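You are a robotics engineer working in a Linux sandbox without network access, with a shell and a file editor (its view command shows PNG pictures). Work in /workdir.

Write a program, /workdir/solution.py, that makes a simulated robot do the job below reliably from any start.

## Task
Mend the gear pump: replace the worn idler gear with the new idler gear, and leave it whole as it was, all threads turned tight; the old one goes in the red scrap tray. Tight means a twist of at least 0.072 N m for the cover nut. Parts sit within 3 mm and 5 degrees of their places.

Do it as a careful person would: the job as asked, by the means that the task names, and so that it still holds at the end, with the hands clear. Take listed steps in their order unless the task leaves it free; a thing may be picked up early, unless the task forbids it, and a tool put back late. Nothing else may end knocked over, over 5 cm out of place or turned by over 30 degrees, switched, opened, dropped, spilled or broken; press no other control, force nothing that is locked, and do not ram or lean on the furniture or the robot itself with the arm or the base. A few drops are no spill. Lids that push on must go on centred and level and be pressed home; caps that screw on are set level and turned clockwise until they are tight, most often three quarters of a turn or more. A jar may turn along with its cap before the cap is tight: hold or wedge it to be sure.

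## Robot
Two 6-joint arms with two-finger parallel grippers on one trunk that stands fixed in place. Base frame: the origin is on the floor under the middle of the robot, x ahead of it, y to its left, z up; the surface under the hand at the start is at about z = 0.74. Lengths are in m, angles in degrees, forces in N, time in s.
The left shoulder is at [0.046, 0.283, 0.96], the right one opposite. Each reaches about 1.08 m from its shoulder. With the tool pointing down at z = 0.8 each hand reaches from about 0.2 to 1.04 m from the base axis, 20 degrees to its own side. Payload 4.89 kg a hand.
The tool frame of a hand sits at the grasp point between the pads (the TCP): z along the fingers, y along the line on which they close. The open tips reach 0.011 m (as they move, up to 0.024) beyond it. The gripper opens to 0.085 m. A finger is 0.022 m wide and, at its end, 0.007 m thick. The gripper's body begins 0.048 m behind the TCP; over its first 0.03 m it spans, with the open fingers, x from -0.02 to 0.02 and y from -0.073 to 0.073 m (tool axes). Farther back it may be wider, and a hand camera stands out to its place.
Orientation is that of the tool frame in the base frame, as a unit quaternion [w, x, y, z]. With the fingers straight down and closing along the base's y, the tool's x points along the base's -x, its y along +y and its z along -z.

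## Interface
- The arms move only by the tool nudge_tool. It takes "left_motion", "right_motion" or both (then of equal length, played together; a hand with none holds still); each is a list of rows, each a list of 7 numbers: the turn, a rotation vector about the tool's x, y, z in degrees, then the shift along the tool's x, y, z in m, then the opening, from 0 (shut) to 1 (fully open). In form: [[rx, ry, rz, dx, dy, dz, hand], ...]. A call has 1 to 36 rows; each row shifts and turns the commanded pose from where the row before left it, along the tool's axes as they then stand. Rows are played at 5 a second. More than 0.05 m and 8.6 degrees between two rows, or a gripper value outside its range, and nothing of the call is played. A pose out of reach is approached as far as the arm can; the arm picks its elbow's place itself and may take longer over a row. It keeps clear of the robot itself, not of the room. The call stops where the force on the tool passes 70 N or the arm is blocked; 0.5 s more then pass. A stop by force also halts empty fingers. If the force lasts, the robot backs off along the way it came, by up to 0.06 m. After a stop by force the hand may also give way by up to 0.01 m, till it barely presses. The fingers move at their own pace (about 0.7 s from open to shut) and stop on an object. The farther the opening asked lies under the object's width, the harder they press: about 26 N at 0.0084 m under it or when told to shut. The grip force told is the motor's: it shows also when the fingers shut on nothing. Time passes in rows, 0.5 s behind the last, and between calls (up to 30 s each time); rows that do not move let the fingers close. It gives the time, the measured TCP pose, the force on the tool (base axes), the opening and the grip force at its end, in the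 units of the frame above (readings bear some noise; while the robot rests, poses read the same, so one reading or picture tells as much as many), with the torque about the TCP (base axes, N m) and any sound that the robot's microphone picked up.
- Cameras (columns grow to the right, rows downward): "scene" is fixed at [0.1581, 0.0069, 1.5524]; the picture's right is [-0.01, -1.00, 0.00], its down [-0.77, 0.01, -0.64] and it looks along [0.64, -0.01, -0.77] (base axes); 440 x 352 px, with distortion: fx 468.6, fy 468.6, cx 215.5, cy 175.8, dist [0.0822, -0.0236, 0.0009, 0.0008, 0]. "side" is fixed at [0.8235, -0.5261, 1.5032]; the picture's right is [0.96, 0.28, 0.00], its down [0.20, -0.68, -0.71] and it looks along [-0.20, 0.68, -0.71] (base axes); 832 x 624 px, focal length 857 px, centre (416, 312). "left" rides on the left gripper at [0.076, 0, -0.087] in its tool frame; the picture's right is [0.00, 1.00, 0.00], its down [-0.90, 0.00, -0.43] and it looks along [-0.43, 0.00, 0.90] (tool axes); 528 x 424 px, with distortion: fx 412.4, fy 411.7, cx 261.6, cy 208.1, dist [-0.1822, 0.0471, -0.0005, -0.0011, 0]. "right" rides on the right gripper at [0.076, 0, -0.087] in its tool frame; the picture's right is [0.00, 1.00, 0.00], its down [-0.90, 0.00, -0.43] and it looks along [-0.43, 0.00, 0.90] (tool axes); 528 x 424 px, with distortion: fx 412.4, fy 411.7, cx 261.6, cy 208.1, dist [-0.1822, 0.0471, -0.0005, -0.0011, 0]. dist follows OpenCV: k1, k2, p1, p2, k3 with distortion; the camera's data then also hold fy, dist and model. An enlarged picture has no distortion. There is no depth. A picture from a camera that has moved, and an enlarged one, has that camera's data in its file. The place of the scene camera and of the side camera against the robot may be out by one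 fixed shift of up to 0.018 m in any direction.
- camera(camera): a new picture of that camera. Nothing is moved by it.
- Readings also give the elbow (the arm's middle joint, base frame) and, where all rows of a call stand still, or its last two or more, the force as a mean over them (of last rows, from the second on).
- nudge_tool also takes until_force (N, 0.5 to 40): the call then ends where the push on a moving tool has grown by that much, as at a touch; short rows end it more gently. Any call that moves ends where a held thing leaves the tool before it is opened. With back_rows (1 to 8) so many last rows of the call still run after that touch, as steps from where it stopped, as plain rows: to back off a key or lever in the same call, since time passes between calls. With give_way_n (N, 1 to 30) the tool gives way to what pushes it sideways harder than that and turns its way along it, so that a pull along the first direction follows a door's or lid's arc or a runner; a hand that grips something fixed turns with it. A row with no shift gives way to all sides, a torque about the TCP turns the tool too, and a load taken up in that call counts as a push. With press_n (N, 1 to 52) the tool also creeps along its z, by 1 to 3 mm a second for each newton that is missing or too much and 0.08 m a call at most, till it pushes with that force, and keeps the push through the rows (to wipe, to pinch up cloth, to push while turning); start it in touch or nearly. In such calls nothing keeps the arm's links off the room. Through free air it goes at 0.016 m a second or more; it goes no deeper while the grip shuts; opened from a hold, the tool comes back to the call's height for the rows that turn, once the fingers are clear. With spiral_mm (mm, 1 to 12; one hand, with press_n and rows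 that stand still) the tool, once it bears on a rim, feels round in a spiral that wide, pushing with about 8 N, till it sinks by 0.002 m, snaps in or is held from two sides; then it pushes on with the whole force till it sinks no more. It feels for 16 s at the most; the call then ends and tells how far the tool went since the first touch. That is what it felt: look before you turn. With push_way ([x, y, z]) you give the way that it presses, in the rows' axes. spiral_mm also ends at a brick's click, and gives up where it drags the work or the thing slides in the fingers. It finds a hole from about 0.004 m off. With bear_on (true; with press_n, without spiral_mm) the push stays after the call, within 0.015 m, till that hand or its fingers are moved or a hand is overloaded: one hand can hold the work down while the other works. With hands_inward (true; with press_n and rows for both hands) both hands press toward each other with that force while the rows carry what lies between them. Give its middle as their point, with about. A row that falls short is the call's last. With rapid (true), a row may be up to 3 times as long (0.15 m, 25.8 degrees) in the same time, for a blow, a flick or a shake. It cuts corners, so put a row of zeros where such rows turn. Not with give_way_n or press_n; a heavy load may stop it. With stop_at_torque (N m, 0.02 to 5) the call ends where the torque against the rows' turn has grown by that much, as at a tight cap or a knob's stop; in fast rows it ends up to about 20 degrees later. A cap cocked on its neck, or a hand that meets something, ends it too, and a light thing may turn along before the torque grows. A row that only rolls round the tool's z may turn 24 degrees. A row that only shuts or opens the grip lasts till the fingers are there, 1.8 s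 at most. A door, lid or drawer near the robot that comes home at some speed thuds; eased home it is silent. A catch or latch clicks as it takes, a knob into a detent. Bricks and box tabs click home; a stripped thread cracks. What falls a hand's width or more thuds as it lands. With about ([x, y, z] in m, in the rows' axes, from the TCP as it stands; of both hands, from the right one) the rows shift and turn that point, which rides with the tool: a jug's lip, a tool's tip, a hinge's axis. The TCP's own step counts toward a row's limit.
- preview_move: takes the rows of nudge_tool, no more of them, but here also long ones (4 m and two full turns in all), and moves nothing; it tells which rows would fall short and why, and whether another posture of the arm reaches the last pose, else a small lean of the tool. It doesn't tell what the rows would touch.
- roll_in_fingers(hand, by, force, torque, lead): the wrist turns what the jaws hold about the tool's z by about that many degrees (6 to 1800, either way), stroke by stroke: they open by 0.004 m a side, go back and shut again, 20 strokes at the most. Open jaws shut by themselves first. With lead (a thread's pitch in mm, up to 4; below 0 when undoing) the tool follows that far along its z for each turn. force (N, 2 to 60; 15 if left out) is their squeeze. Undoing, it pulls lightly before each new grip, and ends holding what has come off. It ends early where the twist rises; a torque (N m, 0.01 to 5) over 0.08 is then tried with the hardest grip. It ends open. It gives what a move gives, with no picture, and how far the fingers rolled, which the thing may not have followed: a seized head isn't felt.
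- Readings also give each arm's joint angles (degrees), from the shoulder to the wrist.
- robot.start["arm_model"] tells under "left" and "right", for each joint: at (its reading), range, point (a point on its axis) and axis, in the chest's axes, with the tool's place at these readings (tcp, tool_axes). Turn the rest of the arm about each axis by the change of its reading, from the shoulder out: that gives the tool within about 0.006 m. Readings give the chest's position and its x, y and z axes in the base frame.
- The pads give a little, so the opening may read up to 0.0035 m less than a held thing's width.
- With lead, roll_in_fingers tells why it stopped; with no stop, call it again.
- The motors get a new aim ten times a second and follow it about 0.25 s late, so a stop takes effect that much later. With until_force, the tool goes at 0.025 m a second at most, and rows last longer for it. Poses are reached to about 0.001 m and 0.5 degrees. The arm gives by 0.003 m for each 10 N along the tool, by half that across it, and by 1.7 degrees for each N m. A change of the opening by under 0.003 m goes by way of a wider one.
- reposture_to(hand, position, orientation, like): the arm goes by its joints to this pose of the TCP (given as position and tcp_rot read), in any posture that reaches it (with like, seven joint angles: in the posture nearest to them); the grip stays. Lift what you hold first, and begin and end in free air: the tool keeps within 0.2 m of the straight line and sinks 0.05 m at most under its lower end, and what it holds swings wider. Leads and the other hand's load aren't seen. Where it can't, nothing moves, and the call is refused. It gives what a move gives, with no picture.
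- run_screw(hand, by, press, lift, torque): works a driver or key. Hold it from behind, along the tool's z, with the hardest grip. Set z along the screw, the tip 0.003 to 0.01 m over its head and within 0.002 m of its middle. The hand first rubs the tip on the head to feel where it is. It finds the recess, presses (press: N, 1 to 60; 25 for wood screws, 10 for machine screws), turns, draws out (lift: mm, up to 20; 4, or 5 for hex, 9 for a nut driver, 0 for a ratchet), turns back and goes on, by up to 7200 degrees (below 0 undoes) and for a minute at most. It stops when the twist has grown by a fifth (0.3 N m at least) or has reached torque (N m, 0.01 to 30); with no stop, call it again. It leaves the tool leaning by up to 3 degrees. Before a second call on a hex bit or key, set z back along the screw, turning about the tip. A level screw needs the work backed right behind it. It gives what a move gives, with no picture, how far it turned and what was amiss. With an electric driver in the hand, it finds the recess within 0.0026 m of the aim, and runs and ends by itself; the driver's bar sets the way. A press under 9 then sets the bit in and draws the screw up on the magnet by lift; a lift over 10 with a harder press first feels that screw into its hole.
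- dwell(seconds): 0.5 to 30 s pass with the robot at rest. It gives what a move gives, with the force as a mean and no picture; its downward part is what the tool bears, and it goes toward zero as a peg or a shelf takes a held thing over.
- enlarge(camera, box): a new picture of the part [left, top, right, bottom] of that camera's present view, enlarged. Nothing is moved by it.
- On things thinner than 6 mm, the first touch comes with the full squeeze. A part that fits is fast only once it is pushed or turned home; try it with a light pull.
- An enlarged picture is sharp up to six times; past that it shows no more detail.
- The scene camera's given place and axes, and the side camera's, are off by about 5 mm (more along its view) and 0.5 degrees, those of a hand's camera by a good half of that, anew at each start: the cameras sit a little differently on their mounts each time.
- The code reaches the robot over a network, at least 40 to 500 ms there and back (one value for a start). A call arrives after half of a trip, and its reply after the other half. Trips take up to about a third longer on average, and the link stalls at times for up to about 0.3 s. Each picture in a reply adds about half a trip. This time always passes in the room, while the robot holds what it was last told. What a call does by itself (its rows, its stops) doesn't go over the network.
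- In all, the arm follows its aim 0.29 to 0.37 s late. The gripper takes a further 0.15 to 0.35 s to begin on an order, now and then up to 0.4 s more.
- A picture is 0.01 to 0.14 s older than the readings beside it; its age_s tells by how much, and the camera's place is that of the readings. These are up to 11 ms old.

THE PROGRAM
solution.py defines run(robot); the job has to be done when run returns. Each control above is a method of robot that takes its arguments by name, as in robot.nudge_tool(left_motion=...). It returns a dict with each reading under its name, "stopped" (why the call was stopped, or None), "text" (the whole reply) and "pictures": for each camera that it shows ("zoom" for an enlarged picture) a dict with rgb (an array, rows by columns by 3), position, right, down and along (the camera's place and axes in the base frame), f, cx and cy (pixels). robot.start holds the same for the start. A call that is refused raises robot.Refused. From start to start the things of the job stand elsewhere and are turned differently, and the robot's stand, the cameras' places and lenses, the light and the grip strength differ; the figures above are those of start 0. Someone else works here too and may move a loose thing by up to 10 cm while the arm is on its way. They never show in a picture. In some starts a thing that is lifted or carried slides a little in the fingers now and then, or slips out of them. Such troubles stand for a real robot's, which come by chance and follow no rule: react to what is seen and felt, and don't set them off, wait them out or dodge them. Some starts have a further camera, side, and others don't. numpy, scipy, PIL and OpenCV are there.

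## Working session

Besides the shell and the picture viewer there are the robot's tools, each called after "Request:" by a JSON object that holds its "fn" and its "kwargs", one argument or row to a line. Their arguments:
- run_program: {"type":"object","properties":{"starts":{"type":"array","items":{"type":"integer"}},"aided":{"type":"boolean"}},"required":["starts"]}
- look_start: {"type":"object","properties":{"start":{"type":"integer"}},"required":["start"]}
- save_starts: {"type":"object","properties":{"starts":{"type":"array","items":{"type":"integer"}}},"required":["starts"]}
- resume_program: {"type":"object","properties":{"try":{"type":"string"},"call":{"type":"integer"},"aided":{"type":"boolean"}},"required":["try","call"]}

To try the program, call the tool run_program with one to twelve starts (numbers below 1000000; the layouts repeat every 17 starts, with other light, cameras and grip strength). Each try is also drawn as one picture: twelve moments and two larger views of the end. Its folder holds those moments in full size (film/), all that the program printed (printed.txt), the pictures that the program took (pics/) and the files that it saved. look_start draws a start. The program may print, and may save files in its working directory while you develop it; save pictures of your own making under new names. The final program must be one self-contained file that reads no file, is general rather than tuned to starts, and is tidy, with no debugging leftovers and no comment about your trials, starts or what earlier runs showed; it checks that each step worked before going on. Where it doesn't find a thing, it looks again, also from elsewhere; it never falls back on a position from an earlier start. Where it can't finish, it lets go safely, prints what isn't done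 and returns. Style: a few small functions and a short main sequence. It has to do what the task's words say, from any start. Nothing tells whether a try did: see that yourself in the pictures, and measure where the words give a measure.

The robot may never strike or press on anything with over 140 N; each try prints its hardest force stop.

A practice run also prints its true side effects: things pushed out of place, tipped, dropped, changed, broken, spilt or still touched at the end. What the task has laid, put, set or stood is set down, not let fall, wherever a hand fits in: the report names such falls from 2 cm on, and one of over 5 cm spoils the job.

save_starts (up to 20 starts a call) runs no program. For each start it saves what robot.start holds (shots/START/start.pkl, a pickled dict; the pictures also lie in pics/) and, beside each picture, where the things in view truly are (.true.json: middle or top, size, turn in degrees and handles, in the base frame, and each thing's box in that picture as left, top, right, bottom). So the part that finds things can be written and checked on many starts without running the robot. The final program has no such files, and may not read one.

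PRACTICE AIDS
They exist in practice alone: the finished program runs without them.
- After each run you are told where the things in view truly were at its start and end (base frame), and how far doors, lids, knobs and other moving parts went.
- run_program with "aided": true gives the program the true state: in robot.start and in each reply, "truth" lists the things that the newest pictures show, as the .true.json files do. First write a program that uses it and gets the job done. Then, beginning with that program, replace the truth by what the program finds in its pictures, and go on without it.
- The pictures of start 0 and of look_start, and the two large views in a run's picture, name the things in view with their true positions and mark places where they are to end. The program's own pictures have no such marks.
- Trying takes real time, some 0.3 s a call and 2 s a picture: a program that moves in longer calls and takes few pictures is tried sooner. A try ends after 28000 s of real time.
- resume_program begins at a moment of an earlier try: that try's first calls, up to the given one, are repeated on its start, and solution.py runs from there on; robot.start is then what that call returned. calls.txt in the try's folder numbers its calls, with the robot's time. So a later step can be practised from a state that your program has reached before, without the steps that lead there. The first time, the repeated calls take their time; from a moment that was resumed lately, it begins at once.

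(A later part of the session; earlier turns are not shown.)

```bash
cd /workdir && cat src/30_parts.py src/40_scene.py
```

```text
# The parts. Heights count from a part's foot; the pump's x runs along its cover's long side.
BENCH_HEIGHT = 0.74
BODY_TOP, COVER_TOP, BLOCK_TOP, TRAY_FLOOR = 0.078, 0.086, 0.036, 0.004
STUDS = [(0.04, 0.03), (-0.04, -0.03), (0.04, -0.03), (-0.04, 0.03)]
THREAD = 0.0069  # how high a nut stands where its thread begins
POCKET = 0.0155  # from the pump's middle to either gear's
TEETH_TOP, SHAFT = 0.04, 0.012
TOOTH = [(0.0112, -0.00215), (0.0153, -0.00195), (0.0184, -0.0007)]
TOOTH += [(radius, -side) for radius, side in TOOTH[::-1]]
TEETH = [spin(36 * k)[:2, :2] @ point for k in range(10) for point in TOOTH]
PHASES, END_OVER_END = np.arange(0, 36, 3), np.diag([1, -1, -1])
MOST_LEAN = 0.9  # how far the hand may lean over the bench, in radians


def cover_shape(foot):
    return [Outline(rounded(0.1002, 0.0802, 0.01), foot + 0.008),
            Outline(rounded(0.0544, 0.0233, 0.009), foot + 0.0188)]


COVER = cover_shape(0)
PUMP = cover_shape(BODY_TOP) + [Outline(rounded(0.1492, 0.1094, 0.0005), 0.007)]
GEAR = [Outline(TEETH, TEETH_TOP)]


def yaw_of(way):
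    return np.degrees(np.arctan2(way[1], way[0]))


def upright(axes):
    return axes[2, 2] > np.cos(np.radians(14))


def rust(picture, point):
    """The share of rust round a point."""
    return picture.at(picture.mask("rust", 0.25), grid(point, 12, 0.001), 0).mean()


class Part:
    """A loose part, with its middle and axes as last seen or left.

    At home its foot stands in the pump, turned by its phase, and the hand that holds it there by its yaw.
    It is gripped by its width, the fingertips a gap above its ledge, and goes a depth into its home,
    turned to and fro by its play. It looks the same when turned by its period.
    """

    gap, leans, ends, rusty = 0.001, np.arange(0, 0.55, 0.1), (1,), False

    def __init__(self, name, home, phase, yaw):
        self.name, self.yaw, self.known, self.failures, self.tried = name, yaw, True, 0, []
        self.belongs(home, phase)

    def belongs(self, home, phase):
        self.home, self.phase = home, phase
        self.middle, self.axes = home + self.half * UP, spin(phase)

    @property
    def foot(self):
        return self.middle - self.half * self.axes[:, 2]

    @property
    def rest(self):
        """About how high the middle is when the part rests on something as it is turned."""
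        return self.half if upright(self.axes) else self.radius + 0.3 * self.half * abs(self.axes[2, 2])

    def slant(self, tool):
        """How far a hand that grips the part like this would lean with the part stood up."""
        return np.arccos(min(max(-end * self.axes[:, 2] @ tool[:, 2] for end in self.ends), 1))

    def grips(self):
        """The ways to grip the part as it stands or lies: a ledge for the fingertips, the tool's axes and a width."""
        if upright(self.axes):
            ledge = self.foot + self.ledge * self.axes[:, 2]
            return [(ledge, self.axes @ pointing_down(turn, -lean * spin(turn)[:, 1]), self.width)
                    for turn in range(0, 360, min(self.period, 180)) for lean in self.leans]
        ways = [end * unit(self.axes[:, 2] * [1, 1, 0]) for end in self.ends]
        return [(self.middle - self.radius * (UP + 0.4 * lean * way),
                 pointing_down(yaw_of(way) + turn, lean * np.cross(UP, way)), 2 * self.radius)
                for way in ways for turn in (0, 180) for lean in (0, 0.4, MOST_LEAN - 0.05)]


class Nut(Part):
    half, radius, size, width, ledge, depth, period, play = 0.01, 0.007, (0.032, 0.032), 0.013, 0, 0.005, 60, 6
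    gap, leans = 0.0025, (0, 0.25, 0.5)
    SKIN = np.array([(*point, z - 0.01) for radius, z, sides in
                     [(0.0087, 0.0008, 24), (0.0076, 0.017, 6), (0.0042, 0.0186, 12), (0.002, 0.0199, 6)]
                     for point in arc(0, 0, radius, 0, 360, sides + 1)])
    POSES = [spin(phase) for phase in range(0, 60, 4)]
    POSES += [spin(heading) @ turn_by([0, tilt, 0]) @ spin(phase)
              for tilt in (1.69, 2.55) for heading in range(0, 360, 12) for phase in (0, 30)]

    def edges(self, toward):
        """The nut's outline as seen from a direction: points on it, and the way along it."""
        plane = np.linalg.svd(toward[None])[2][1:]
        corners = self.SKIN[cv2.convexHull((self.SKIN @ plane.T).astype(np.float32), returnPoints=False)[:, 0]]
        steps = (np.roll(corners, -1, axis=0) - corners) / 8
        return np.vstack([corners + (k + 0.5) * steps for k in range(8)]), np.vstack([steps] * 8)

    def see(self, pictures, around):
        _, middle, _ = search(pictures, self.edges, around + 0.014 * UP, self.POSES, 0.001)
        score, middle, axes = search(pictures, self.edges, middle, self.POSES, 0.0004)
        light = np.mean([picture.at(picture.light, grid(middle, 4, 0.001), 1) for picture in pictures])
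        if score > 0.58 and light < 0.8:
            yield middle, axes


class Cover(Part):
    half, radius, size, width, ledge, depth, period, play = 0.004, 0.04, (0.1, 0.08), 0.023, 0.008, 0.02, 360, 1

    def see(self, pictures, around):
        yaws = yaw_of(self.axes[:, 0]) + np.arange(-90, 90, 3)
        for level in (0, 0.01, 0.02):
            found = locate(pictures, COVER, around + (level - self.half) * UP, 0.045, yaws, 0.1)
            if found and upright(found[1]):
                yield found[0] + self.half * found[1][:, 2], found[1]


class Gear(Part):
    half, radius, size, width, ledge, depth, period, play = 0.026, 0.018, (0.06, 0.06), SHAFT, TEETH_TOP, 0.04, 36, 9
    ends = 1, -1
    RIMS = [Outline(TEETH, z, 0.002) for z in (-0.014, 0.014)]
    RIMS += [Outline(arc(0, 0, SHAFT / 2, 0, 340, 18), z, 0.002) for z in (-0.026, 0.026)]
    POSES = [spin(heading) @ turn_by([0, np.radians(tilt), 0]) @ spin(phase) for tilt in range(0, 91, 15)
             for heading in np.linspace(0, 360, 1 + int(24 * np.sin(np.radians(tilt))), endpoint=False)
             for phase in (0, 12, 24)]
    NUDGES = [turn_by(np.radians([x, y, 0])) @ spin(phase) for x in range(-12, 13, 4) for y in range(-12, 13, 4)
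              for phase in range(-18, 18, 6)]

    def grips(self):
        """A gear that lies or leans may also be taken by an end of its shaft."""
        ways = [end * self.axes[:, 2] for end in self.ends if end * self.axes[2, 2] > -0.2 and not upright(self.axes)]
        return super().grips() + [(self.middle + 0.027 * way - 0.01 * UP, pointing_down(yaw_of(way) + turn), SHAFT)
                                  for way in ways for turn in (0, 180)]

    def edges(self, toward):
        """The gear's edges that are seen from a direction: points on them, and the way along them."""
        side = unit(np.cross(UP, toward))[:2] * SHAFT / 2
        rails = [(x, y, z) for x, y in arc(0, 0, 0.0184, 0, 324, 10) for z in np.arange(-0.013, 0.014, 0.002)]
        rails += [(*(way * side), end * z) for way in (-1, 1) for end in (-1, 1) for z in np.arange(0.015, 0.026, 0.002)]
        points = np.vstack([rails] + [rim.points for rim in self.RIMS])
        along = np.vstack([[UP] * len(rails)] + [np.cross(UP, rim.normals) for rim in self.RIMS])
        x, y, z = (points + np.arange(0.003, 0.05, 0.003)[:, None, None] * toward).T
        radius, angle = np.hypot(x, y), np.radians(wrap(np.degrees(np.arctan2(y, x)), 36))
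        teeth = (abs(z) < 0.014) & ((radius < 0.011) | (radius < 0.018) & (radius * abs(angle) < 0.002))
        seen = ~(teeth | (abs(z) < 0.026) & (radius < 0.0055)).any(axis=1)
        return points[seen], along[seen]

    def standing(self, pictures, around):
        found = locate(pictures, GEAR, around - self.half * UP, 0.03, PHASES)
        return found and (found[0] + self.half * UP, found[1])

    def any_gears(self, pictures, around):
        """Gears that stand at this level, on the block or in a pocket, and then one in any pose."""
        yield from filter(None, (self.standing(pictures, around + level * UP) for level in (0, 0.024, 0.036, -0.04)))
        _, middle, axes = max((search(pictures, self.edges, around + level * UP, self.POSES, 0.001)
                               for level in (0.012, -0.03)), key=lambda result: result[0])
        score, middle, axes = search(pictures, self.edges, middle, [axes @ nudge for nudge in self.NUDGES], 0.001)
        if score > 0.35:
            axes = axes if axes[2, 2] > 0 else axes @ END_OVER_END
            yield upright(axes) and self.standing(pictures, middle) or (middle, axes)

    def see(self, pictures, around):
        for middle, axes in self.any_gears(pictures, around):
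            if (np.mean([rust(picture, middle + 0.012 * UP) for picture in pictures]) > 0.25) == self.rusty:
                yield middle, axes


CLEAR = BENCH_HEIGHT + 0.145  # a TCP height at which the fingers pass over the pump
SWING = 150  # the wrist turns a nut this far to either side of its middle


class Eye:
    """The camera on a hand."""

    def __init__(self, arm):
        self.arm = arm
        self.learn(Picture(arm.robot.start["pictures"][arm.side]))

    def learn(self, picture):
        """Note how the camera sits on the hand, from a picture taken where the hand is now."""
        tool = self.arm.axes
        self.place, self.turn = tool.T @ (picture.position - self.arm.position), tool.T @ picture.axes

    def shoot(self):
        arm = self.arm
        picture = Picture(arm.robot.camera(camera=arm.side)["pictures"][arm.side])
        picture.position, picture.axes = arm.position + arm.axes @ self.place, arm.axes @ self.turn
        return picture

    def look(self, point, distance=0.2, turn=0.0, lean=0):
        """A picture with the point in its middle, the hand above all the parts and turned from its heading."""
        arm = self.arm
        for further in sorted(range(-25, 45, 5), key=abs):
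            axes = pointing_down(arm.heading(point) + turn, arm.lean(point, lean + further))
            along = axes @ self.turn[:, 2]
            place = point - axes @ self.place - along * distance
            place += along * max(CLEAR - place[2], 0) / along[2]
            if arm.reaches(place, axes):
                arm.rise(CLEAR)
                arm.move(place, axes, FULL_OPENING)
                break
        return self.shoot()


def hand_points(width):
    """Points on the outside of the hand, its camera and the wrist, in the tool's axes."""
    half = width / 2
    fingers = [(0.011, half + 0.007, TIP), (0.011, half + 0.014, 0.005), (0.014, half + 0.022, -0.018),
               (0.02, half / 2 + 0.048, -0.038), (0.02, 0.073, -0.05)]
    body = [(0.02, 0.05, -0.048), (0.03, 0.05, -0.065)] + [(0.045, 0.045, -z) for z in np.arange(0.08, 0.23, 0.025)]
    points = [(a * x, b * y, z) for x, y, z in fingers for a in (-1, 0, 1) for b in (-1, 1)]
    points += [(a * x, b * y, z) for x, y, z in body for a in (-1, 1) for b in (-1, -0.5, 0, 0.5, 1)]
    points += [(x, y, z) for x, z in [(0.055, -0.09), (0.075, -0.083), (0.097, -0.075), (0.115, -0.11), (-0.07, -0.12)]
               for y in (-0.022, 0, 0.022)]
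    return np.array(points)


class Bench:
    """How high things may stand on the bench, from what pictures show to be empty."""

    STEP, CELLS = 0.004, 110

    def __init__(self, pump, yaw, pictures):
        self.centre, self.axes, self.points = pump, spin(yaw), grid(pump, self.CELLS, self.STEP)
        self.heights, self.taken = np.full(self.points.shape[:2], 0.3), {}
        for picture in pictures:
            tops = np.ones(picture.light.shape, np.float32)
            for colour, within, top in (("wood", 0.16, BLOCK_TOP), ("red", 0.45, 0.03), ("bench", 0.11, 0)):
                tops[picture.mask(colour, within) > 0] = top
            tops = ndimage.median_filter(tops, 5)
            for height in np.arange(0, 0.2, 0.006):
                empty = picture.at(tops, self.points + height * UP, 1) <= height + 1e-4
                self.heights[empty] = np.minimum(self.heights[empty], height)
        self.top = filled(largest(ndimage.binary_opening(self.heights == 0, iterations=2)))
        self.inland = ndimage.distance_transform_edt(self.top) * self.STEP
        behind = (self.points - pump) @ self.axes[:, 1]
        self.heights[(behind < 0) & (self.inland < 0.01)] = 0
        tall = ndimage.binary_opening((self.heights > 0.2) & (self.inland > 0.02) & (behind > 0.1), iterations=6)
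        self.open = self.top & (behind < behind[tall].min(initial=1))  # where the hand may go: in front of what is tall
        self.mark(pump - 0.009 * self.axes[:, 1], (0.156, 0.098), 0.012)
        self.mark(pump, (0.104, 0.092), COVER_TOP + 0.02)

    def patch(self, point, size):
        """The cells of a rectangle round a point, set square to the pump."""
        return (abs((self.points - point) @ self.axes)[..., :2] <= np.divide(size, 2)).all(axis=2)

    def mark(self, point, size, height):
        self.heights[self.patch(point, size)] = height

    def occupy(self, part):
        """Note that a part has been set down; clear() takes that back."""
        self.taken[part] = self.patch(part.middle, part.size) & (self.heights == 0)
        self.heights[self.taken[part]] = max(2 * part.half, 0.02)

    def clear(self, part):
        if part in self.taken:
            self.heights[self.taken.pop(part)] = 0

    def free_spots(self, size, near):
        """Free places for a part of this size, first those near a point, with room, and far from the edge."""
        free = ndimage.distance_transform_edt((self.heights == 0) & self.open) * self.STEP
        middle = slice(self.CELLS - 17, self.CELLS + 18)
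        room = ndimage.minimum_filter(free, footprint=self.patch(self.centre, size)[middle, middle])
        cost = np.linalg.norm((self.points - near)[..., :2], axis=2)
        cost -= 1.5 * np.minimum(self.inland, 0.13) + 3 * np.minimum(room, 0.03)
        return self.points[room > 0.006][np.argsort(cost[room > 0.006])][::3]

    def cells(self, points):
        steps = np.round((points[..., :2] - self.centre[:2]) / self.STEP).astype(int)
        return tuple(np.clip(steps + self.CELLS, 0, 2 * self.CELLS).T[::-1])

    def clashes(self, place, axes, width):
        """With how many points the hand, coming straight down to this pose, gets too near to things."""
        points = place + hand_points(width) @ axes.T
        heights = self.heights[self.cells(points[:, None, :2] + arc(0, 0, 0.008, 0, 315, 8))]
        return (np.where(heights > 0, heights + 0.004, -0.005) > points[:, 2] - self.centre[2]).any(axis=0).sum()


def patches(pictures, colour):
    """Rough places of the things of a colour that stand amid the green bench, the likeliest first."""
    points, votes = grid(np.array([0.7, 0, BENCH_HEIGHT + 0.01]), 170, 0.005), 0.0
    for picture in pictures:
        green = ndimage.binary_opening(picture.at(picture.mask("bench", 0.1), points, 0) > 0.5, iterations=2)
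        amid = ndimage.binary_erosion(filled(largest(ndimage.binary_dilation(green, iterations=4))), iterations=9)
        amid &= ndimage.binary_dilation(green, iterations=5)
        votes = votes + picture.at(picture.mask(colour, 0.16), points, 0) * amid
    return peaks(points, ndimage.gaussian_filter(votes, 9), 0.01, 30)


def find_pump(robot):
    """Gives the camera of the arm nearer to the work, its picture of the pump, and the pump's rough place and yaw."""
    eyes = [Eye(Arm(robot, side)) for side in ("left", "right")]
    pictures = [Picture(data) for data in robot.start["pictures"].values()]
    for ahead in (0.55, 0.75, None):
        for guess in patches(pictures, "blue")[:3]:
            work = [guess] + patches(pictures, "wood")[:1]
            eye, idle = sorted(eyes, key=lambda eye: max(np.linalg.norm(p - eye.arm.shoulder) for p in work))
            idle.arm.move(at_height(idle.arm.shoulder + [0.36, 0, 0], BENCH_HEIGHT + 0.41), pointing_down(0))
            picture = eye.look(guess + 0.05 * UP, 0.34)
            place, yaw, score = match(picture, PUMP, at_height(guess, BENCH_HEIGHT), 0.11, np.arange(0, 180, 3), 0.0015)
            if score > 0.4:
                return eye, picture, place, eye.arm.nearest_yaw(place, yaw, 180, -90)
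        if ahead:
            pictures = [eye.look(at_height(eye.arm.shoulder + [ahead, 0, 0], BENCH_HEIGHT), 0.55) for eye in eyes]
    raise Failed("the pump was not found")


class Scene:
    """The pump, the tray and the parts, as the working hand's camera finds them."""

    def __init__(self, robot):
        self.eye, picture, self.pump, self.yaw = find_pump(robot)
        self.first = self.survey()
        self.measure([picture] + self.first)
        self.bench = Bench(self.pump, self.yaw, [picture] + self.first)
        self.see_tray(self.first[:2])
        arm = self.eye.arm
        along = arm.nearest_yaw(self.pump, self.yaw, 180)
        seats = [self.at(*stud, COVER_TOP) for stud in STUDS]
        self.nuts = [Nut(f"nut {k + 1}", seat, self.yaw + 90, arm.heading(seat) + SWING) for k, seat in enumerate(seats)]
        self.cover = Cover("the cover", self.at(0, 0, BODY_TOP), self.yaw, along)
        self.drive, self.worn, self.new = (Gear(f"the {name} gear", self.pump, self.yaw, along)
                                           for name in ("drive", "worn", "new"))
        self.worn.rusty = True

    def at(self, x, y, z):
        return self.pump + spin(self.yaw) @ [x, y, z]

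    def survey(self):
        """Two wide pictures of the bench, and five of the pump from all round."""
        places = [self.at(x, -0.025, 0) for x in (-0.1, 0.17)]
        return ([self.eye.look(place, 0.42, self.yaw + 90 - self.eye.arm.heading(place)) for place in places]
                + [self.eye.look(self.at(0, 0, COVER_TOP), 0.2, turn, lean)
                   for turn, lean in ((-130, 0), (-65, 22), (0, 0), (65, 22), (130, 0))])

    def measure(self, pictures):
        """Fit the pump's place, and with it how the camera sits on the hand."""
        guesses = [match(picture, PUMP, self.pump, 0.015, self.yaw + np.arange(-3, 4))[:2] for picture in pictures]
        self.pump, axes, share = fit(pictures, PUMP, guesses, [0.01] * 3 + [0, 0, 0.05] + [0.003] * 3 + [0.005] * 3)
        if share < 0.4:
            raise Failed("the pump could not be measured")
        self.yaw = yaw_of(axes[:, 0])
        self.eye.learn(pictures[-1])

    def tell_gears_apart(self):
        """Look into the open pump: the rusty gear is the worn one, and the new one is to mesh with the other."""
        picture = self.eye.look(self.at(0, 0, BODY_TOP), 0.2, (0, 90, -90)[self.worn.failures % 3])
        drive, idler = sorted((self.at(x, 0, BODY_TOP - TEETH_TOP) for x in (-POCKET, POCKET)),
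                              key=lambda foot: rust(picture, foot + TEETH_TOP * UP))
        if rust(picture, idler + TEETH_TOP * UP) < 0.15:
            raise Failed("no rusty gear is seen in the pump")
        phase = match(picture, GEAR, drive, 0.003, np.arange(36))[1]
        self.drive.belongs(drive, phase)
        self.worn.belongs(idler, self.yaw)
        self.new.belongs(idler, 2 * self.yaw + 18 - phase)
        in_block = self.pump + (BLOCK_TOP - SHAFT) * UP
        foot = max((match(wide, GEAR, in_block, 0.35, PHASES[::2]) for wide in self.first[:2]), key=lambda m: m[2])[0]
        self.new.middle, self.new.known = foot + self.new.half * UP, False

    def floor(self, points):
        """What a thing comes to rest on below these points: the pump's top or the bench."""
        over_pump = (abs((points - self.pump) @ spin(self.yaw))[..., :2] < (0.052, 0.042)).all(axis=-1)
        return points + (self.pump[2] + BODY_TOP * over_pump - points[..., 2])[..., None] * UP

    def changes(self, part):
        """Survey the bench again; gives the places where something of the part's size has turned up."""
        points, votes, views = self.floor(grid(self.pump, 250, 0.002)), 0, 0
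        for now, then in zip(self.survey(), self.first):
            colours = [p.at(np.dstack([p.tint, np.log(p.light + 0.1)]), points + 0.01 * UP) for p in (now, then)]
            change = np.linalg.norm(colours[0] - colours[1], axis=2)
            plain = now.at(now.mask("bench", 0.08) + now.mask("red", 0.4) + now.mask("blue", 0.2), points + 0.01 * UP, 1)
            votes, views = votes + (change > 0.2) * (plain < 0.5), views + np.isfinite(change)
        votes, size = votes / np.maximum(views, 1), part.radius / 0.002
        blobs = ndimage.gaussian_filter(votes, 0.7 * size) - ndimage.gaussian_filter(votes, 1.8 * size)
        blobs *= np.exp(-np.linalg.norm((points - part.middle)[..., :2], axis=2) / 0.4)
        blobs *= self.bench.open[self.bench.cells(points)].T
        return peaks(points + part.half * UP, blobs, 0.06, int(4 * size))

    def is_other(self, part, middle):
        """Whether another part of the same kind is known to be at this place."""
        return any(type(other) is type(part) and other is not part and np.linalg.norm(middle - other.middle) < 0.01
                   for other in self.nuts + [self.drive, self.worn, self.new])

    def examine(self, part, around):
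        """Look at a place from up to three sides; tells whether the part is there, and notes how it stands."""
        pictures = []
        for turn in (-60, 60, 150) if part.failures % 2 == 0 else (-130, 0, 110):
            pictures.append(self.eye.look(around, 0.2, turn))
            for earlier in pictures[:-1]:
                for middle, axes in part.see([earlier, pictures[-1]], around):
                    if not self.is_other(part, middle):
                        part.middle, part.axes = middle, axes
                        return True
        return False

    def find(self, part):
        """Look for a part where it was last, then wherever the bench has changed, then at its home."""
        if not part.known and not self.examine(part, part.middle):
            places = [place for place in self.changes(part) if not self.is_other(part, place)]
            if not any(self.examine(part, place) for place in places[:3] + [part.home + part.half * UP] + places[3:10]):
                raise Failed("it was not found")
        part.known = False

    def see_tray(self, pictures):
        """Note the middle of the tray's floor; gives points all over the tray's mouth."""
        points = grid(self.pump + 0.03 * UP, 250, 0.002)
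        red = sum(picture.at(picture.mask("red", 0.45), points, 0) for picture in pictures) > 0.5
        red = largest(ndimage.binary_opening(red))
        if red.sum() < 700:
            raise Failed("the tray is not in sight")
        self.tray = at_height(points[filled(red)].mean(axis=0), self.pump[2] + TRAY_FLOOR)
        return points[filled(red)]

    def scrapped(self):
        """Look at the tray, wherever it stands now; tells whether the rusty gear is in it."""
        try:
            self.see_tray([self.eye.look(self.tray, 0.4)])
        except Failed:
            self.see_tray(self.survey())
        picture = self.eye.look(self.tray, 0.28)
        rusty = ndimage.minimum_filter(picture.mask("rust", 0.25), 5)
        return picture.at(rusty, self.see_tray([picture]), 0).sum() > 40
```

```bash
cd /workdir && cat src/50_hand.py
```

```text
OVER = 0.116  # how high above the bench a part is carried
BOSS_GAP = 0.0085  # fingertips that turn a nut stay this far above the cover, clear of its boss
NUT_OPENING = 0.022


def tcp_on(ledge, axes):
    """Where the TCP is when the fingertips stand on a point."""
    return ledge + 0.011 * abs(axes[2, 0]) * UP - TIP * axes[:, 2]


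class Hand:
    """Takes parts, carries them, sets them down and turns them."""

    def __init__(self, scene):
        self.scene, self.arm, self.bench = scene, scene.eye.arm, scene.bench
        self.held, self.grasp = np.zeros(3), np.eye(3)  # the part's middle in the tool, and the tool's axes in the part

    def hindrance(self, tcp, axes, width):
        """What speaks against a pose; 0 if the hand reaches it from above and has room there."""
        if not self.arm.reaches(at_height(tcp, CLEAR + 0.035), axes):
            return 1000
        return self.bench.clashes(tcp, axes, width + 0.009)

    def cost(self, part, ledge, axes, width):
        """Best is a grip that has room, has not failed, leans little and lets a lying part be stood up."""
        yaw, lean = yaw_and_lean(axes)
        tried = sum(np.linalg.norm(ledge - place) < 0.008 and np.trace(axes.T @ tool) > 2.9 for place, tool in part.tried)
        cost = self.hindrance(tcp_on(ledge, axes) + part.gap * UP, axes, width) + 30 * tried
        if upright(part.axes):
            return cost + abs(wrap(yaw - part.yaw)) / 100 + 10 * np.linalg.norm(lean)
        return cost + max(np.linalg.norm(lean), 0 if part.rusty else part.slant(axes)) / 3 - width

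    def hold(self, part, axes, width, squeeze=0.0):
        self.arm.grip(squeeze)
        if abs(self.arm.width - width) > 0.0035:
            raise Failed("the fingers did not shut on it")
        if -1 in part.ends and part.axes[:, 2] @ axes[:, 2] > 0:
            part.axes = part.axes @ END_OVER_END
        self.held, self.grasp = (part.middle - self.arm.position) @ self.arm.axes * [1, 0, 1], part.axes.T @ axes
        self.arm.holding = True

    def take(self, part, ledge, axes, width):
        """Come down round a part, feel for the ledge beside it and grip it from just above that."""
        arm, tcp = self.arm, tcp_on(ledge, axes)
        above = tcp + max(0.034, width + 0.012) * UP
        part.tried.append((ledge, axes))
        arm.rise(CLEAR)
        arm.move(at_height(tcp, max(CLEAR, above[2])), axes, width + 0.009)
        arm.settle(above, axes)
        early = arm.position[2] - tcp[2] if arm.feel(tcp[2] - 0.005, 3, 0.013) else 0
        if early > max(0.007, 0.4 * width):
            raise Failed("the fingers did not come down round it")
        arm.move(tcp + (early + part.gap) * UP, axes)
        part.middle = part.middle + np.clip(early, -0.003, 0.003) * UP
        self.hold(part, axes, width)
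        part.tried.pop()

    def lift(self, part):
        """Grip a part that has been found, and lift it free of what it sits in or on."""
        for seat in (nut.home for nut in self.scene.nuts):
            if isinstance(part, Nut) and upright(part.axes) and np.linalg.norm((part.middle - seat)[:2]) < 0.005:
                return self.unscrew(part, seat)
        self.bench.clear(part)
        self.take(part, *min(part.grips(), key=lambda grip: self.cost(part, *grip)))
        if self.arm.feel(self.arm.aim[2] + part.depth + 0.004, 16, 0):
            raise Failed("it sticks")

    def fetch(self, part):
        """Find a part and lift it upright, a nut with the fingers along it; it is set down anew till that can be done."""
        for _ in range(5):
            self.scene.find(part)
            self.lift(part)
            if upright(part.axes) and (self.grasp[2, 2] < -0.999 or not isinstance(part, Nut)):
                return
            self.park(part)
        raise Failed("it does not stay upright")

    def carry(self, part, middle, axes):
        """Bring the held part to above a place, passing over the pump."""
        tcp = middle - axes @ self.held
        tcp[2] += self.scene.pump[2] + OVER + part.half - middle[2]
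        self.arm.rise(tcp[2])
        self.arm.move(tcp, axes)

    def above(self, middle):
        """How far the held part is above a place."""
        return (self.arm.position + self.arm.axes @ self.held - middle)[2]

    def lower(self, middle, axes, start, slow=0.02):
        """Lower the held part, by feel from a start above a place, till it bears; gives how high that was."""
        self.arm.settle(middle + start * UP, axes, self.held)
        self.arm.feel(self.arm.aim[2] - start - 0.01, 6, slow)
        return self.above(middle)

    def let_go(self, part):
        arm = self.arm
        if arm.holding:
            part.middle, part.axes = arm.position + arm.axes @ self.held, arm.axes @ self.grasp.T
        arm.holding = False
        arm.grip(min(arm.width + 0.011, FULL_OPENING))

    def set_down(self, part, spot, axes):
        """Lower the held part onto a spot and let go; tells whether nothing was in the way."""
        if self.lower(spot + part.rest * UP, axes, 0.045) > 0.011:
            return False
        self.let_go(part)
        return True

    def takeable(self, part):
        """Whether there is room to take a standing part from straight above, or a lying one so as to stand it up."""
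        most = 0.01 if upright(part.axes) else MOST_LEAN
        return any(part.slant(axes) < most and not self.hindrance(tcp_on(ledge, axes) + part.gap * UP, axes, width)
                   for ledge, axes, width in part.grips())

    def free_spot(self, part):
        """A free place for the held part, upright if the grip allows that and else lying, and the tool's axes there."""
        stance, axis = spin(self.scene.yaw), part.axes[:, 2]
        if -self.grasp[2, 2] < np.cos(MOST_LEAN):
            stance = turn_by(unit(np.cross(UP, axis)) * (1.66 - np.arccos(axis[2]))) @ part.axes
        stances = sorted((spin(turn) @ stance for turn in range(0, 360, part.period)),
                         key=lambda axes: abs(wrap(yaw_and_lean(axes @ self.grasp)[0] - part.yaw)))
        for spot in self.bench.free_spots(part.size, self.arm.position):
            for part.axes in stances:
                part.middle, tool = spot + part.rest * UP, part.axes @ self.grasp
                if not self.hindrance(part.middle - tool @ self.held, tool, self.arm.width + 0.01) and self.takeable(part):
                    return spot, tool
        raise Failed("there is no free place for it")

    def park(self, part):
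        """Set the held part down on the bench."""
        for _ in range(3):
            spot, axes = self.free_spot(part)
            self.carry(part, spot, axes)
            if self.set_down(part, spot, axes):
                return self.bench.occupy(part)
            self.bench.mark(spot, part.size, 0.05)
        raise Failed("it could not be set down")

    def insert(self, part, foot, phase):
        """Lower the held part to its place in the pump, and ease it in where it catches."""
        arm, middle, turn = self.arm, foot + part.half * UP, yaw_and_lean(self.grasp)[0]
        axes = spin(part.yaw + wrap(phase + turn - part.yaw, part.period) - turn) @ self.grasp
        self.carry(part, middle, axes)
        self.lower(middle, axes, part.depth + 0.01, np.inf)
        twists = [axes[2] * way * part.play / 3 for way in ([1] * 3 + [-1] * 6 + [1] * 3) * 2]
        wiggle = [[*twist, *(self.held - turn_by(np.radians(twist)) @ self.held), arm.opening] for twist in twists]
        for force, rows, options in ((5, wiggle, {"give_way_n": 2}), (8, arm.still(10), {"spiral_mm": 3}),
                                     (5, wiggle, {"give_way_n": 2})):
            if self.above(middle) > min(part.depth / 2, 0.007):
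                arm.press(force, rows, **options)
        if self.above(middle) > 0.009:
            raise Failed("it does not go in")

    def regrip(self, nut, seat, yaw, rise, squeeze):
        """Open, turn the hand to a yaw and grip a nut that stands a rise above its seat."""
        self.arm.holding = False
        nut.middle, nut.axes = seat + (rise + nut.half) * UP, spin(yaw)
        self.arm.move(seat + (TIP + max(BOSS_GAP, rise + nut.gap)) * UP, pointing_down(yaw), NUT_OPENING)
        self.hold(nut, pointing_down(yaw), nut.width, squeeze)

    def unscrew(self, nut, seat):
        """Turn a nut off its stud, stroke by stroke, till a light pull lifts it."""
        arm, rise = self.arm, max(nut.foot[2] - seat[2], 0)
        first, last = arm.heading(seat) - SWING, arm.heading(seat) + SWING
        yaw = first + 20 + wrap(yaw_of(nut.axes[:, 0]) - first - 20, 60)
        arm.rise(CLEAR)
        arm.move(at_height(seat, CLEAR), pointing_down(yaw), NUT_OPENING)
        while rise < 2 * THREAD:
            self.regrip(nut, seat, yaw, min(rise, THREAD), 0)
            arm.screw(yaw - last, 0)
            rise, yaw = rise + PITCH * (last - yaw) / 360, first
            if rise > THREAD - 0.0015 and not arm.feel(arm.aim[2] + 0.01, 8):
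                return
        raise Failed("it did not come off")

    def free(self, part):
        """After a mishap: set a held part down unless it is fast, and open the fingers."""
        if self.arm.holding and not self.arm.feel(self.arm.aim[2] + 0.012, 10):
            self.park(part)
        else:
            self.let_go(part)
```

```bash
cd /workdir && cat src/60_job.py; echo ------; cat w/dbg.py; echo -----; cat w/prov.py; echo ----; cat w/drops.py; cat w/sub.py
```

```text
LIGHT_GRIP = 0.007  # the opening asked for while a nut is run down
SEATED, TIGHT = 0.11, 0.17  # twists in N m, as the wrist reads them


def take_off(hand, part):
    hand.fetch(part)
    hand.park(part)


def identify(hand, _):
    hand.scene.tell_gears_apart()


def scrap(hand, gear):
    """Set the worn gear down in the middle of the tray, which is looked at again on the way."""
    scene = hand.scene
    if (gear.failures == 0 or gear.failures > 4) and scene.scrapped():
        return
    scene.find(gear)
    hand.lift(gear)
    axes = hand.arm.aim_axes
    for _ in range(3):
        aim = scene.tray
        hand.carry(gear, aim, axes)
        scene.see_tray([scene.eye.shoot()])
        if np.linalg.norm(scene.tray - aim) < 0.02:
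            break
    if not hand.set_down(gear, scene.tray, axes) or not scene.scrapped():
        raise Failed("it is not in the tray")


def put_in(hand, part):
    """Set the gear or the cover in its place, and feel with the fingertips that it is home."""
    arm = hand.arm
    hand.fetch(part)
    hand.insert(part, part.home, part.phase)
    hand.let_go(part)
    home = tcp_on(part.home + part.ledge * UP, arm.axes)[2]
    arm.feel(home - 0.005, 6)
    if arm.position[2] > home + 0.004:
        raise Failed("it is not home")


def screw_on(hand, nut):
    """Start a nut on its stud, run it down till it seats, and tighten it."""
    arm = hand.arm
    hand.fetch(nut)
    hand.insert(nut, nut.home + THREAD * UP, nut.yaw)
    arm.move(arm.aim - 0.0015 * UP, pointing_down(nut.yaw), LIGHT_GRIP)
    rise = THREAD
    while arm.screw(2 * SWING, LIGHT_GRIP, 24 if rise > 0.002 else 8.5, stop_at_torque=SEATED):
        if rise == THREAD and not arm.feel(arm.aim[2] + 0.006, 6):
            raise Failed("it did not take the thread")
        rise -= PITCH * 2 * SWING / 360
        if rise < -0.003:
            raise Failed("it does not get tight")
        hand.regrip(nut, nut.home, nut.yaw, rise, LIGHT_GRIP)
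    if rise > 0.002:
        raise Failed("it binds before it is down")
    tighten(hand, nut)


def tighten(hand, nut):
    """Turn on in small steps with the hardest grip, till the twist is there or the flats force the fingers apart."""
    arm = hand.arm
    hand.regrip(nut, nut.home, arm.nearest_yaw(nut.home, yaw_and_lean(arm.axes)[0], 60), 0, 0)
    before, twist = arm.width, 0
    for _ in range(30):
        arm.screw(2, 0)
        if (twist + arm.twist) / 2 > TIGHT or arm.width > before + 0.0014:
            return hand.let_go(nut)
        twist = arm.twist
    raise Failed("it does not get tight")


def insist(hand, step, part):
    """Do a step; where it goes wrong, free the hand, find the part again and start the step anew."""
    for part.failures in range(8):
        try:
            if part.failures:
                hand.free(part)
            return step(hand, part)
        except Failed as trouble:
            print(f"{step.__name__}, {part.name}: {trouble}")
            if isinstance(trouble, Dropped):
                part.middle = hand.scene.floor(hand.arm.position + hand.arm.axes @ hand.held) + part.half * UP
    raise Failed(f"{part.name} failed again and again")


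def withdraw(hand, part):
    """Leave nothing in the hand, and take it up and away from the work."""
    for step in (hand.free, hand.let_go, lambda _: hand.arm.rise(CLEAR + 0.1)):
        try:
            step(part)
        except Failed as trouble:
            print(f"withdrawing: {trouble}")


def run(robot):
    try:
        scene = Scene(robot)
    except Failed as trouble:
        return print(f"Nothing is done: {trouble}.")
    hand = Hand(scene)
    steps = [(take_off, part) for part in scene.nuts + [scene.cover]]
    steps += [(identify, scene.worn), (scrap, scene.worn), (put_in, scene.new), (put_in, scene.cover)]
    steps += [(screw_on, nut) for nut in scene.nuts[::-1]] + [(scrap, scene.worn)]
    try:
        while steps:
            insist(hand, *steps[0])
            steps.pop(0)
        print("The pump is mended.")
    except Failed as trouble:
        print(f"Stopped: {trouble}. Not done:", "; ".join(f"{step.__name__}, {part.name}" for step, part in steps))
    withdraw(hand, steps[0][1] if steps else scene.worn)
------


# ---------------- debugging harness (not part of the final program) ----------------
import pickle, traceback, sys
np.set_printoptions(precision=4, suppress=True, linewidth=200)
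LOG=open('log.txt','w')
def log(*a): print(*a,file=LOG); LOG.flush()
def mm(v): return (np.asarray(v)*1000).round(1)
class Rec:
    def __init__(s,robot): s.robot=robot; s.start=robot.start; s.Refused=robot.Refused; s.truth={}; s.t=0; s.n=0; s.last=[]; s.upd(robot.start)
    def upd(s,r):
        s.fresh=r.get('truth') or []
        if s.fresh: s.last=s.fresh
    def __getattr__(s,n):
        def f(**kw):
            r=getattr(s.robot,n)(**kw); s.upd(r); s.t=r.get('time_s',s.t); s.n+=1
            x=[l for l in r['text'].split('\n') if not l.startswith(('left','right','chest','time','taken')) and 'times;' not in l and 'as much as was asked' not in l]
            x=[l.replace('; the commanded pose is now the measured one','')[:150] for l in x]
            if n!='camera':
                side='left' if 'left_motion' in kw or kw.get('hand')=='left' else 'right'
                R=Rotation.from_quat(np.roll(r[side+'_tcp_rot'],-1)).as_matrix(); yw,ln=yaw_and_lean(R)
                log(f"      #{s.n} t={s.t} n={len(kw.get(side+'_motion',[]))} p={mm(r[side+'_position'])} yaw={yw:.1f} lean={np.degrees(ln[:2]).round(1)} w={r[side+'_gripper_width']*1000:.1f} g={r[side+'_finger_force']} F={r.get(side+'_mean force',r[side+'_wrist_force'])} T={r[side+'_ft_torque'][2]}",{k:v for k,v in kw.items() if 'motion' not in k and k!='push_way'} or '',x or '')
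            if any('heard' in l or 'left the tool' in l for l in x): log('!!!',s.t,x)
            return r
        return f
def brief(x):
    if isinstance(x,Part): return x.name
    if isinstance(x,np.ndarray) and x.shape==(3,): return mm(x)
    if isinstance(x,np.ndarray) and x.shape==(3,3): y,l=yaw_and_lean(x); return f'<{y:.0f} {np.degrees(np.linalg.norm(l)):.0f}>'
    if isinstance(x,(np.ndarray,list,Hand)) or callable(x): return ''
    if isinstance(x,(float,np.floating)): return round(float(x),4)
    return x
def wrapped(old,after=None,mark='>'):
    def new(*a,**k):
        log(f'{mark} {old.__name__}',*[brief(x) for x in a[1:]])
        out=old(*a,**k)
        if after: after(out,*a)
        return out
    new.__name__=old.__name__
    return new
def wrap_method(cls,name,after=None): setattr(cls,name,wrapped(getattr(cls,name),after,'  >'))
SHOTS=[]; STATE={}
_shoot=Eye.shoot
def shoot(self):
    p=_shoot(self); r=self.arm.robot
    SHOTS.append(dict(n=r.n,t=r.t,position=p.position,axes=p.axes,tcp=self.arm.position,tool=self.arm.axes,width=self.arm.width,truth=r.fresh)); log(f'      #{r.n} picture {len(SHOTS)-1}')
    return p
Eye.shoot=shoot
def near(robot,part):
    word={Nut:'nut',Cover:'pump cover',Gear:'idler'}[type(part)]; P=part.middle
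    T=[t for t in robot.last if 'centre' in t and word in t['name']]
    mine=f"mine {mm(P)} tilt {np.degrees(np.arccos(np.clip(part.axes[2,2],-1,1))):.0f} yaw {yaw_of(part.axes[:,0]):.0f}"
    if not T: return mine
    t=min(T,key=lambda t:np.linalg.norm((np.array(t['centre'])-P)[:2])); return f"{mine} | {t['name']} est-true {mm(P-np.array(t['centre']))} yaw {t['yaw']} tilt {t['tilt']}"
wrap_method(Scene,'examine',lambda out,s,part,around: log('  = examined',out,near(s.eye.arm.robot,part)))
wrap_method(Scene,'changes',lambda out,s,part: log('  = changes',[list(mm((p-s.pump)@spin(s.yaw))[:2].round()) for p in out[:8]]))
wrap_method(Scene,'scrapped',lambda out,s: log('  = scrapped',out,mm(s.tray)))
wrap_method(Scene,'measure',lambda out,s,p: (log('  = pump',mm(s.pump),s.yaw),STATE.update(pump=s.pump,yaw=s.yaw)))
wrap_method(Scene,'tell_gears_apart',lambda out,s: log('  = gears',mm(s.worn.home),s.drive.phase,s.new.phase,near(s.eye.arm.robot,s.new)))
wrap_method(Hand,'lower',lambda out,*a: log('  = bore at',mm(out)))
wrap_method(Hand,'hold',lambda out,s,*a: log('  = held',mm(s.held)))
wrap_method(Hand,'insert',lambda out,s,part,foot,ph: log('  = inserted',mm(s.above(foot+part.half*UP))))
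for _n in ('take','carry','let_go','park','unscrew','free','set_down'): wrap_method(Hand,_n)
for _n in ('take_off','identify','scrap','put_in','screw_on','tighten'): globals()[_n]=wrapped(globals()[_n],None,'>>')
_print=print
def print(*a,**k):
    _print(*a,**k)
    if 'file' not in k: _print('PRINT',*a,file=LOG); LOG.flush()
def debug(main):
    def run(robot):
        robot=Rec(robot)
        try: main(robot)
        except Exception: log(traceback.format_exc()); _print(traceback.format_exc()[-700:])
        finally:
            pickle.dump(dict(shots=SHOTS,**STATE),open('shots.pkl','wb')); _print('ended at',robot.t,'s, calls',robot.n)
    return run
run=debug(run)
-----


# ---------------- provoked drops (not part of the final program) ----------------
CHANCE={'take_off':{Nut:0.3,Cover:0.4},'scrap':{Gear:0.5},'put_in':{Gear:0.7,Cover:0.4},'screw_on':{Nut:0.35}}
QUICK=True
PLAN={'when':None}; RNG=[]
_insist=insist
def insist(hand,step,part):
    if not RNG: RNG.append(np.random.default_rng(int(hand.arm.robot.start['pictures']['scene']['rgb'].sum())))
    rng=RNG[0]; PLAN.update(step=step.__name__,part=part,hand=hand,when=None)
    if rng.random()<CHANCE.get(step.__name__,{}).get(type(part),0): PLAN['when']=rng.choice(['rise','across','across','down'])
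    return _insist(hand,step,part)
_play=Arm.play
def play(self,rows,**options):
    f=sys._getframe(1); names=[]
    while f: names.append(f.f_code.co_name); f=f.f_back
    phase='rise' if 'carry' in names and 'rise' in names else 'across' if 'carry' in names else 'down' if 'lower' in names and 'feel' in names else None
    if self.holding and phase and phase==PLAN['when']:
        PLAN['when']=None; rng=RNG[0]; n=max(len(rows)-2,1) if phase!='down' else max(len(rows)//2-2,1)
        k=int(rng.integers(n)); w=(self.width+0.012)/FULL_OPENING; self.holding=False
        more=[list(r[:6])+[w] for r in rows[k:k+2]] if phase!='down' else []
        _play(self,[list(r) for r in rows[:k]]+more+[[0]*6+[w]]*3); _play(self,self.still())
        log('!!! provoked drop',PLAN['step'],PLAN['part'].name,phase,mm((self.position-PLAN['hand'].scene.pump)@spin(PLAN['hand'].scene.yaw)))
        raise Dropped('it slipped out of the fingers')
    return _play(self,rows,**options)
Arm.play=play
class Enough(Exception): pass
if QUICK:
    _regrip=Hand.regrip
    def regrip(self,nut,*a):
        if PLAN['step']=='screw_on' and sys._getframe(1).f_code.co_name=='screw_on': raise Enough()
        return _regrip(self,nut,*a)
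    Hand.regrip=regrip
    _screw_on=screw_on
    def screw_on(hand,nut):
        try: _screw_on(hand,nut)
        except Enough: hand.let_go(nut)
----
import sys; sys.path.insert(0,'w')
from data import *
import json,os
exec(open('src/10_arm.py').read()+open('src/20_picture.py').read()+open('src/30_parts.py').read())
def pictures(d):
    S=pickle.load(open(d+'/shots.pkl','rb')); fs=sorted([f for f in glob.glob(d+'/pics/*.png') if not os.path.basename(f).startswith('000')],key=lambda f:int(os.path.basename(f).split('_')[0]))
    assert len(fs)==len(S['shots']),(len(fs),len(S['shots']))
    def get(k):
        j=json.load(open(fs[k][:-3]+'json')); j['rgb']=np.array(Image.open(fs[k]).convert('RGB')); p=Picture(j); p.position,p.axes=S['shots'][k]['position'],S['shots'][k]['axes']; p.truth=S['shots'][k]['truth']; return p
    return S,get
def drops(word,runs='016'):
    for d in sorted(glob.glob(f'runs/{runs}_start*')):
        S,get=pictures(d)
        for D in pickle.load(open(d+'/drops.pkl','rb')):
            if word in D['name']: yield d,S,get,D
def crop(p,P,h=0.05,n=200):
    u=p.pixels(np.array(P)); r=h*412/np.linalg.norm(P-p.position)
    M=np.array([[2*r/n,0,u[0]-r],[0,2*r/n,u[1]-r]]); return cv2.warpAffine(p.rgb,M,(n,n),flags=cv2.INTER_CUBIC|cv2.WARP_INVERSE_MAP).clip(0,255)
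def sub(f,a,b):
    s=open(f).read(); assert s.count(a)==1,(f,a,s.count(a)); open(f,'w').write(s.replace(a,b))
A='src/10_arm.py'; I='src/20_picture.py'; P='src/30_parts.py'; S='src/40_scene.py'; H='src/50_hand.py'; J='src/60_job.py'
```

```bash
cd /workdir && ls runs | tr '\n' ' ' | cut -c1-2500; echo; cat w/data.py; cat w/smoke.py; cat w/summ.py; cat w/pics.py; ls runs/020_start49 runs/020_start49/pics | head -30
```

```text
002_start1 003_start1 004_start1 005_start1 006_start2 007_start2 008_start2 009_start2 010_start2 011_start2 012_start27 013_start17 013_start18 013_start19 013_start20 013_start21 013_start22 013_start23 013_start24 013_start25 013_start26 013_start28 013_start29 014_start0 014_start10 014_start17 014_start2 014_start20 014_start24 014_start25 014_start28 014_start29 014_start32 014_start6 014_start8 015_start6 016_start0 016_start11 016_start12 016_start13 016_start14 016_start17 016_start25 016_start3 016_start4 016_start5 016_start7 016_start9 017_start34 017_start35 017_start36 017_start37 017_start38 017_start39 017_start40 017_start41 017_start42 017_start43 017_start44 017_start45 018_start42 019_start39 020_start46 020_start47 020_start48 020_start49 020_start50 020_start51 020_start53 020_start54 020_start56 020_start59 020_start60 020_start61 

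import pickle,glob,numpy as np,cv2
from PIL import Image
np.set_printoptions(precision=4, suppress=True, linewidth=200)
DIRS=sorted(glob.glob('runs/013_start*'))+['runs/012_start27']
def rec(d): return pickle.load(open(d+'/rec.pkl','rb'))
def show(ims,n,name='w/m.png',sc=1):
    ims=[np.asarray(i) for i in ims]
    ims=[np.dstack([i]*3) if i.ndim==2 else i for i in ims]
    ims=[(i*255 if i.dtype==bool else i).astype(np.uint8) for i in ims]
    h=max(i.shape[0] for i in ims); w=max(i.shape[1] for i in ims)
    ims=[np.pad(i,((0,h-i.shape[0]),(0,w-i.shape[1]),(0,0))) for i in ims]
    while len(ims)%n: ims.append(ims[0]*0)
    im=np.vstack([np.hstack(ims[k:k+n]) for k in range(0,len(ims),n)])
    if sc!=1: im=cv2.resize(im,None,fx=sc,fy=sc,interpolation=cv2.INTER_AREA if sc<1 else cv2.INTER_CUBIC)
    Image.fromarray(im).save(name)
"""Offline smoke test: a kinematic stand-in for the robot, real pictures for the first looks."""
import sys,pickle,glob,os,json,time
import numpy as np
from PIL import Image
src=''.join(open(f).read() for f in sorted(glob.glob('/workdir/src/*.py')))+open('/workdir/w/dbg.py').read()
n=int(sys.argv[1]); d=f'/workdir/runs/016_start{n}'
os.makedirs('/tmp/smoke',exist_ok=True); os.chdir('/tmp/smoke'); open('all.py','w').write(src)
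exec(compile(src,'/tmp/smoke/all.py','exec'))
S=pickle.load(open(d+'/shots.pkl','rb')); fs=sorted([f for f in glob.glob(d+'/pics/*.png') if not os.path.basename(f).startswith('000')],key=lambda f:int(os.path.basename(f).split('_')[0]))
class Fake:
    class Refused(Exception): pass
    def __init__(s):
        s.start=pickle.load(open(f'/workdir/shots/{n}/start.pkl','rb')); s.r={k:v for k,v in s.start.items() if k!='pictures'}; s.k=0; s.w=0.013; s.strokes=0
    def camera(s,camera):
        k=min(s.k,len(fs)-1) if s.k<8 else 1+(s.k-8)%7; s.k+=1
        j=json.load(open(fs[k][:-3]+'json')); j['rgb']=np.array(Image.open(fs[k]).convert('RGB'))
        if s.k<=8: log('   pose diff',mm(np.array(s.r[camera+'_position'])-S['shots'][k]['tcp']))
        if s.k<=8:
            s.r[camera+'_position']=list(S['shots'][k]['tcp']); s.r[camera+'_tcp_rot']=list(np.roll(Rotation.from_matrix(S['shots'][k]['tool']).as_quat(),1)); A=ARMS[camera]; A.read(s.r); A.aim,A.aim_axes=A.position,A.axes
        return dict(pictures={camera:j},text='',stopped=None)
    def nudge_tool(s,**kw):
        side='left' if 'left_motion' in kw else 'right'; rows=kw[side+'_motion']; assert 1<=len(rows)<=36
        p=np.array(s.r[side+'_position']); R=Rotation.from_quat(np.roll(s.r[side+'_tcp_rot'],-1)).as_matrix(); p0=p.copy()
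        for row in rows:
            assert 0<=row[6]<=1,row
            roll=abs(row[0])+abs(row[1])<1e-9
            assert np.linalg.norm(row[3:6])<=0.05 and np.linalg.norm(row[:3])<=(24.001 if roll else 8.6),row
            p=p+R@row[3:6]; R=R@turn_by(np.radians(row[:3]))
        stopped=None; f=kw.get('until_force')
        if f and p[2]<p0[2]: stopped='stopped by touch'; p[2]+=0.005 if f==3 or not ARMS[side].holding else 0.01
        if f==6 and p[2]>p0[2]: stopped='stopped by touch'; p=p0
        if 'stop_at_torque' in kw:
            s.strokes+=1
            if s.strokes%7==0: stopped='stopped by torque'
        s.r.update({side+'_position':list(p),side+'_tcp_rot':list(np.roll(Rotation.from_matrix(R).as_quat(),1)),side+'_gripper_width':max(rows[-1][6]*0.085,s.w),side+'_ft_torque':[0,0,0.2],'stopped':stopped,'text':'','time_s':s.r['time_s']+len(rows)*0.2+0.7})
        return dict(s.r)
ARMS={}
_i=Arm.__init__
def init(s,robot,side): _i(s,robot,side); ARMS[side]=s
Arm.__init__=init
fake=Fake()
_h=Hand.hold
def hold(s,part,axes,width,squeeze=0.0): fake.w=width; return _h(s,part,axes,width,squeeze)
Hand.hold=hold
def ex(s,part,around):
    for turn in (-60,60): s.eye.look(around,0.2,turn)
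    log('  = examine',part.name,near(s.eye.arm.robot,part)); return True
Scene.examine=ex
_t=Scene.tell_gears_apart
def tga(s):
    global rust
    r=rust; rust=lambda p,q: 1.0*((q-s.pump)@spin(s.yaw)[:,0]>0); _t(s); rust=r
    T=[t for k in (1,2) for t in S['shots'][k]['truth'] if t['name']=='new idler gear']
    print('new gear est-true',mm(s.new.middle-T[0]['centre']) if T else None)
Scene.tell_gears_apart=tga
C=[0]
def sc(s): C[0]+=1; return C[0]>1
Scene.scrapped=sc
_s=Scene.see_tray
Scene.see_tray=lambda s,p: _s(s,s.first[:2])
t=time.time(); run(fake); print('cpu',time.time()-t)
import sys,glob,re
for d in sorted(glob.glob(f'runs/{sys.argv[1]}_start*')):
    L=open(d+'/log.txt').read().split('\n'); out=[]; step=''
    for i,l in enumerate(L):
        if l.startswith('>>'): step=l[3:]
        if '= inserted' in l:
            j=i
            while '= bore' not in L[j]: j-=1
            out.append(f"{step.split()[-1][:3]}:{float(L[j].split()[-1]):.0f}"+(f">{float(l.split()[-1]):.0f}({i-j-1})" if i-j>1 else ''))
        if l.startswith('>> tighten'):
            j=i+1; T=[]
            while j<len(L) and not L[j].startswith('>>') and 'let_go' not in L[j]:
                m=re.search(r'w=([\d.]+).* T=([-\d.]+)',L[j])
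                if m: T.append((float(m.group(1)),float(m.group(2))))
                j+=1
            out.append(f"[{len(T)-2} {T[-1][1]} dw{T[-1][0]-T[1][0]:.1f}]")
    print(d[5:],' '.join(out))
    for l in L:
        if l.startswith(('!!!','PRINT')) and 'mended' not in l: print('     ',l[:170])
import sys,glob,os
from PIL import Image,ImageDraw
# pics.py run:k,k,k run:k ...
ims=[]
for a in sys.argv[1:]:
    run,ks=a.split(':'); fs=sorted([f for f in glob.glob(f'runs/{run}/pics/*.png') if not os.path.basename(f).startswith('000')],key=lambda f:int(os.path.basename(f).split('_')[0]))
    for k in ks.split(','):
        im=Image.open(fs[int(k)]).convert('RGB').resize((422,339)); ImageDraw.Draw(im).text((4,4),f'{run}:{k}',fill='yellow'); ims.append(im)
W=3; M=Image.new('RGB',(422*W,339*((len(ims)+W-1)//W)))
for i,im in enumerate(ims): M.paste(im,(422*(i%W),339*(i//W)))
M.save('w/m.png')
runs/020_start49:
calls.txt
film
film.png
log.txt
pics
printed.txt
shots.pkl
solution.py

runs/020_start49/pics:
000_left.json
000_left.png
000_right.json
000_right.png
000_scene.json
000_scene.png
000_side.json
000_side.png
004_left.json
004_left.png
006_left.json
006_left.png
009_left.json
009_left.png
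011_left.json
011_left.png
014_left.json
014_left.png
016_left.json
```

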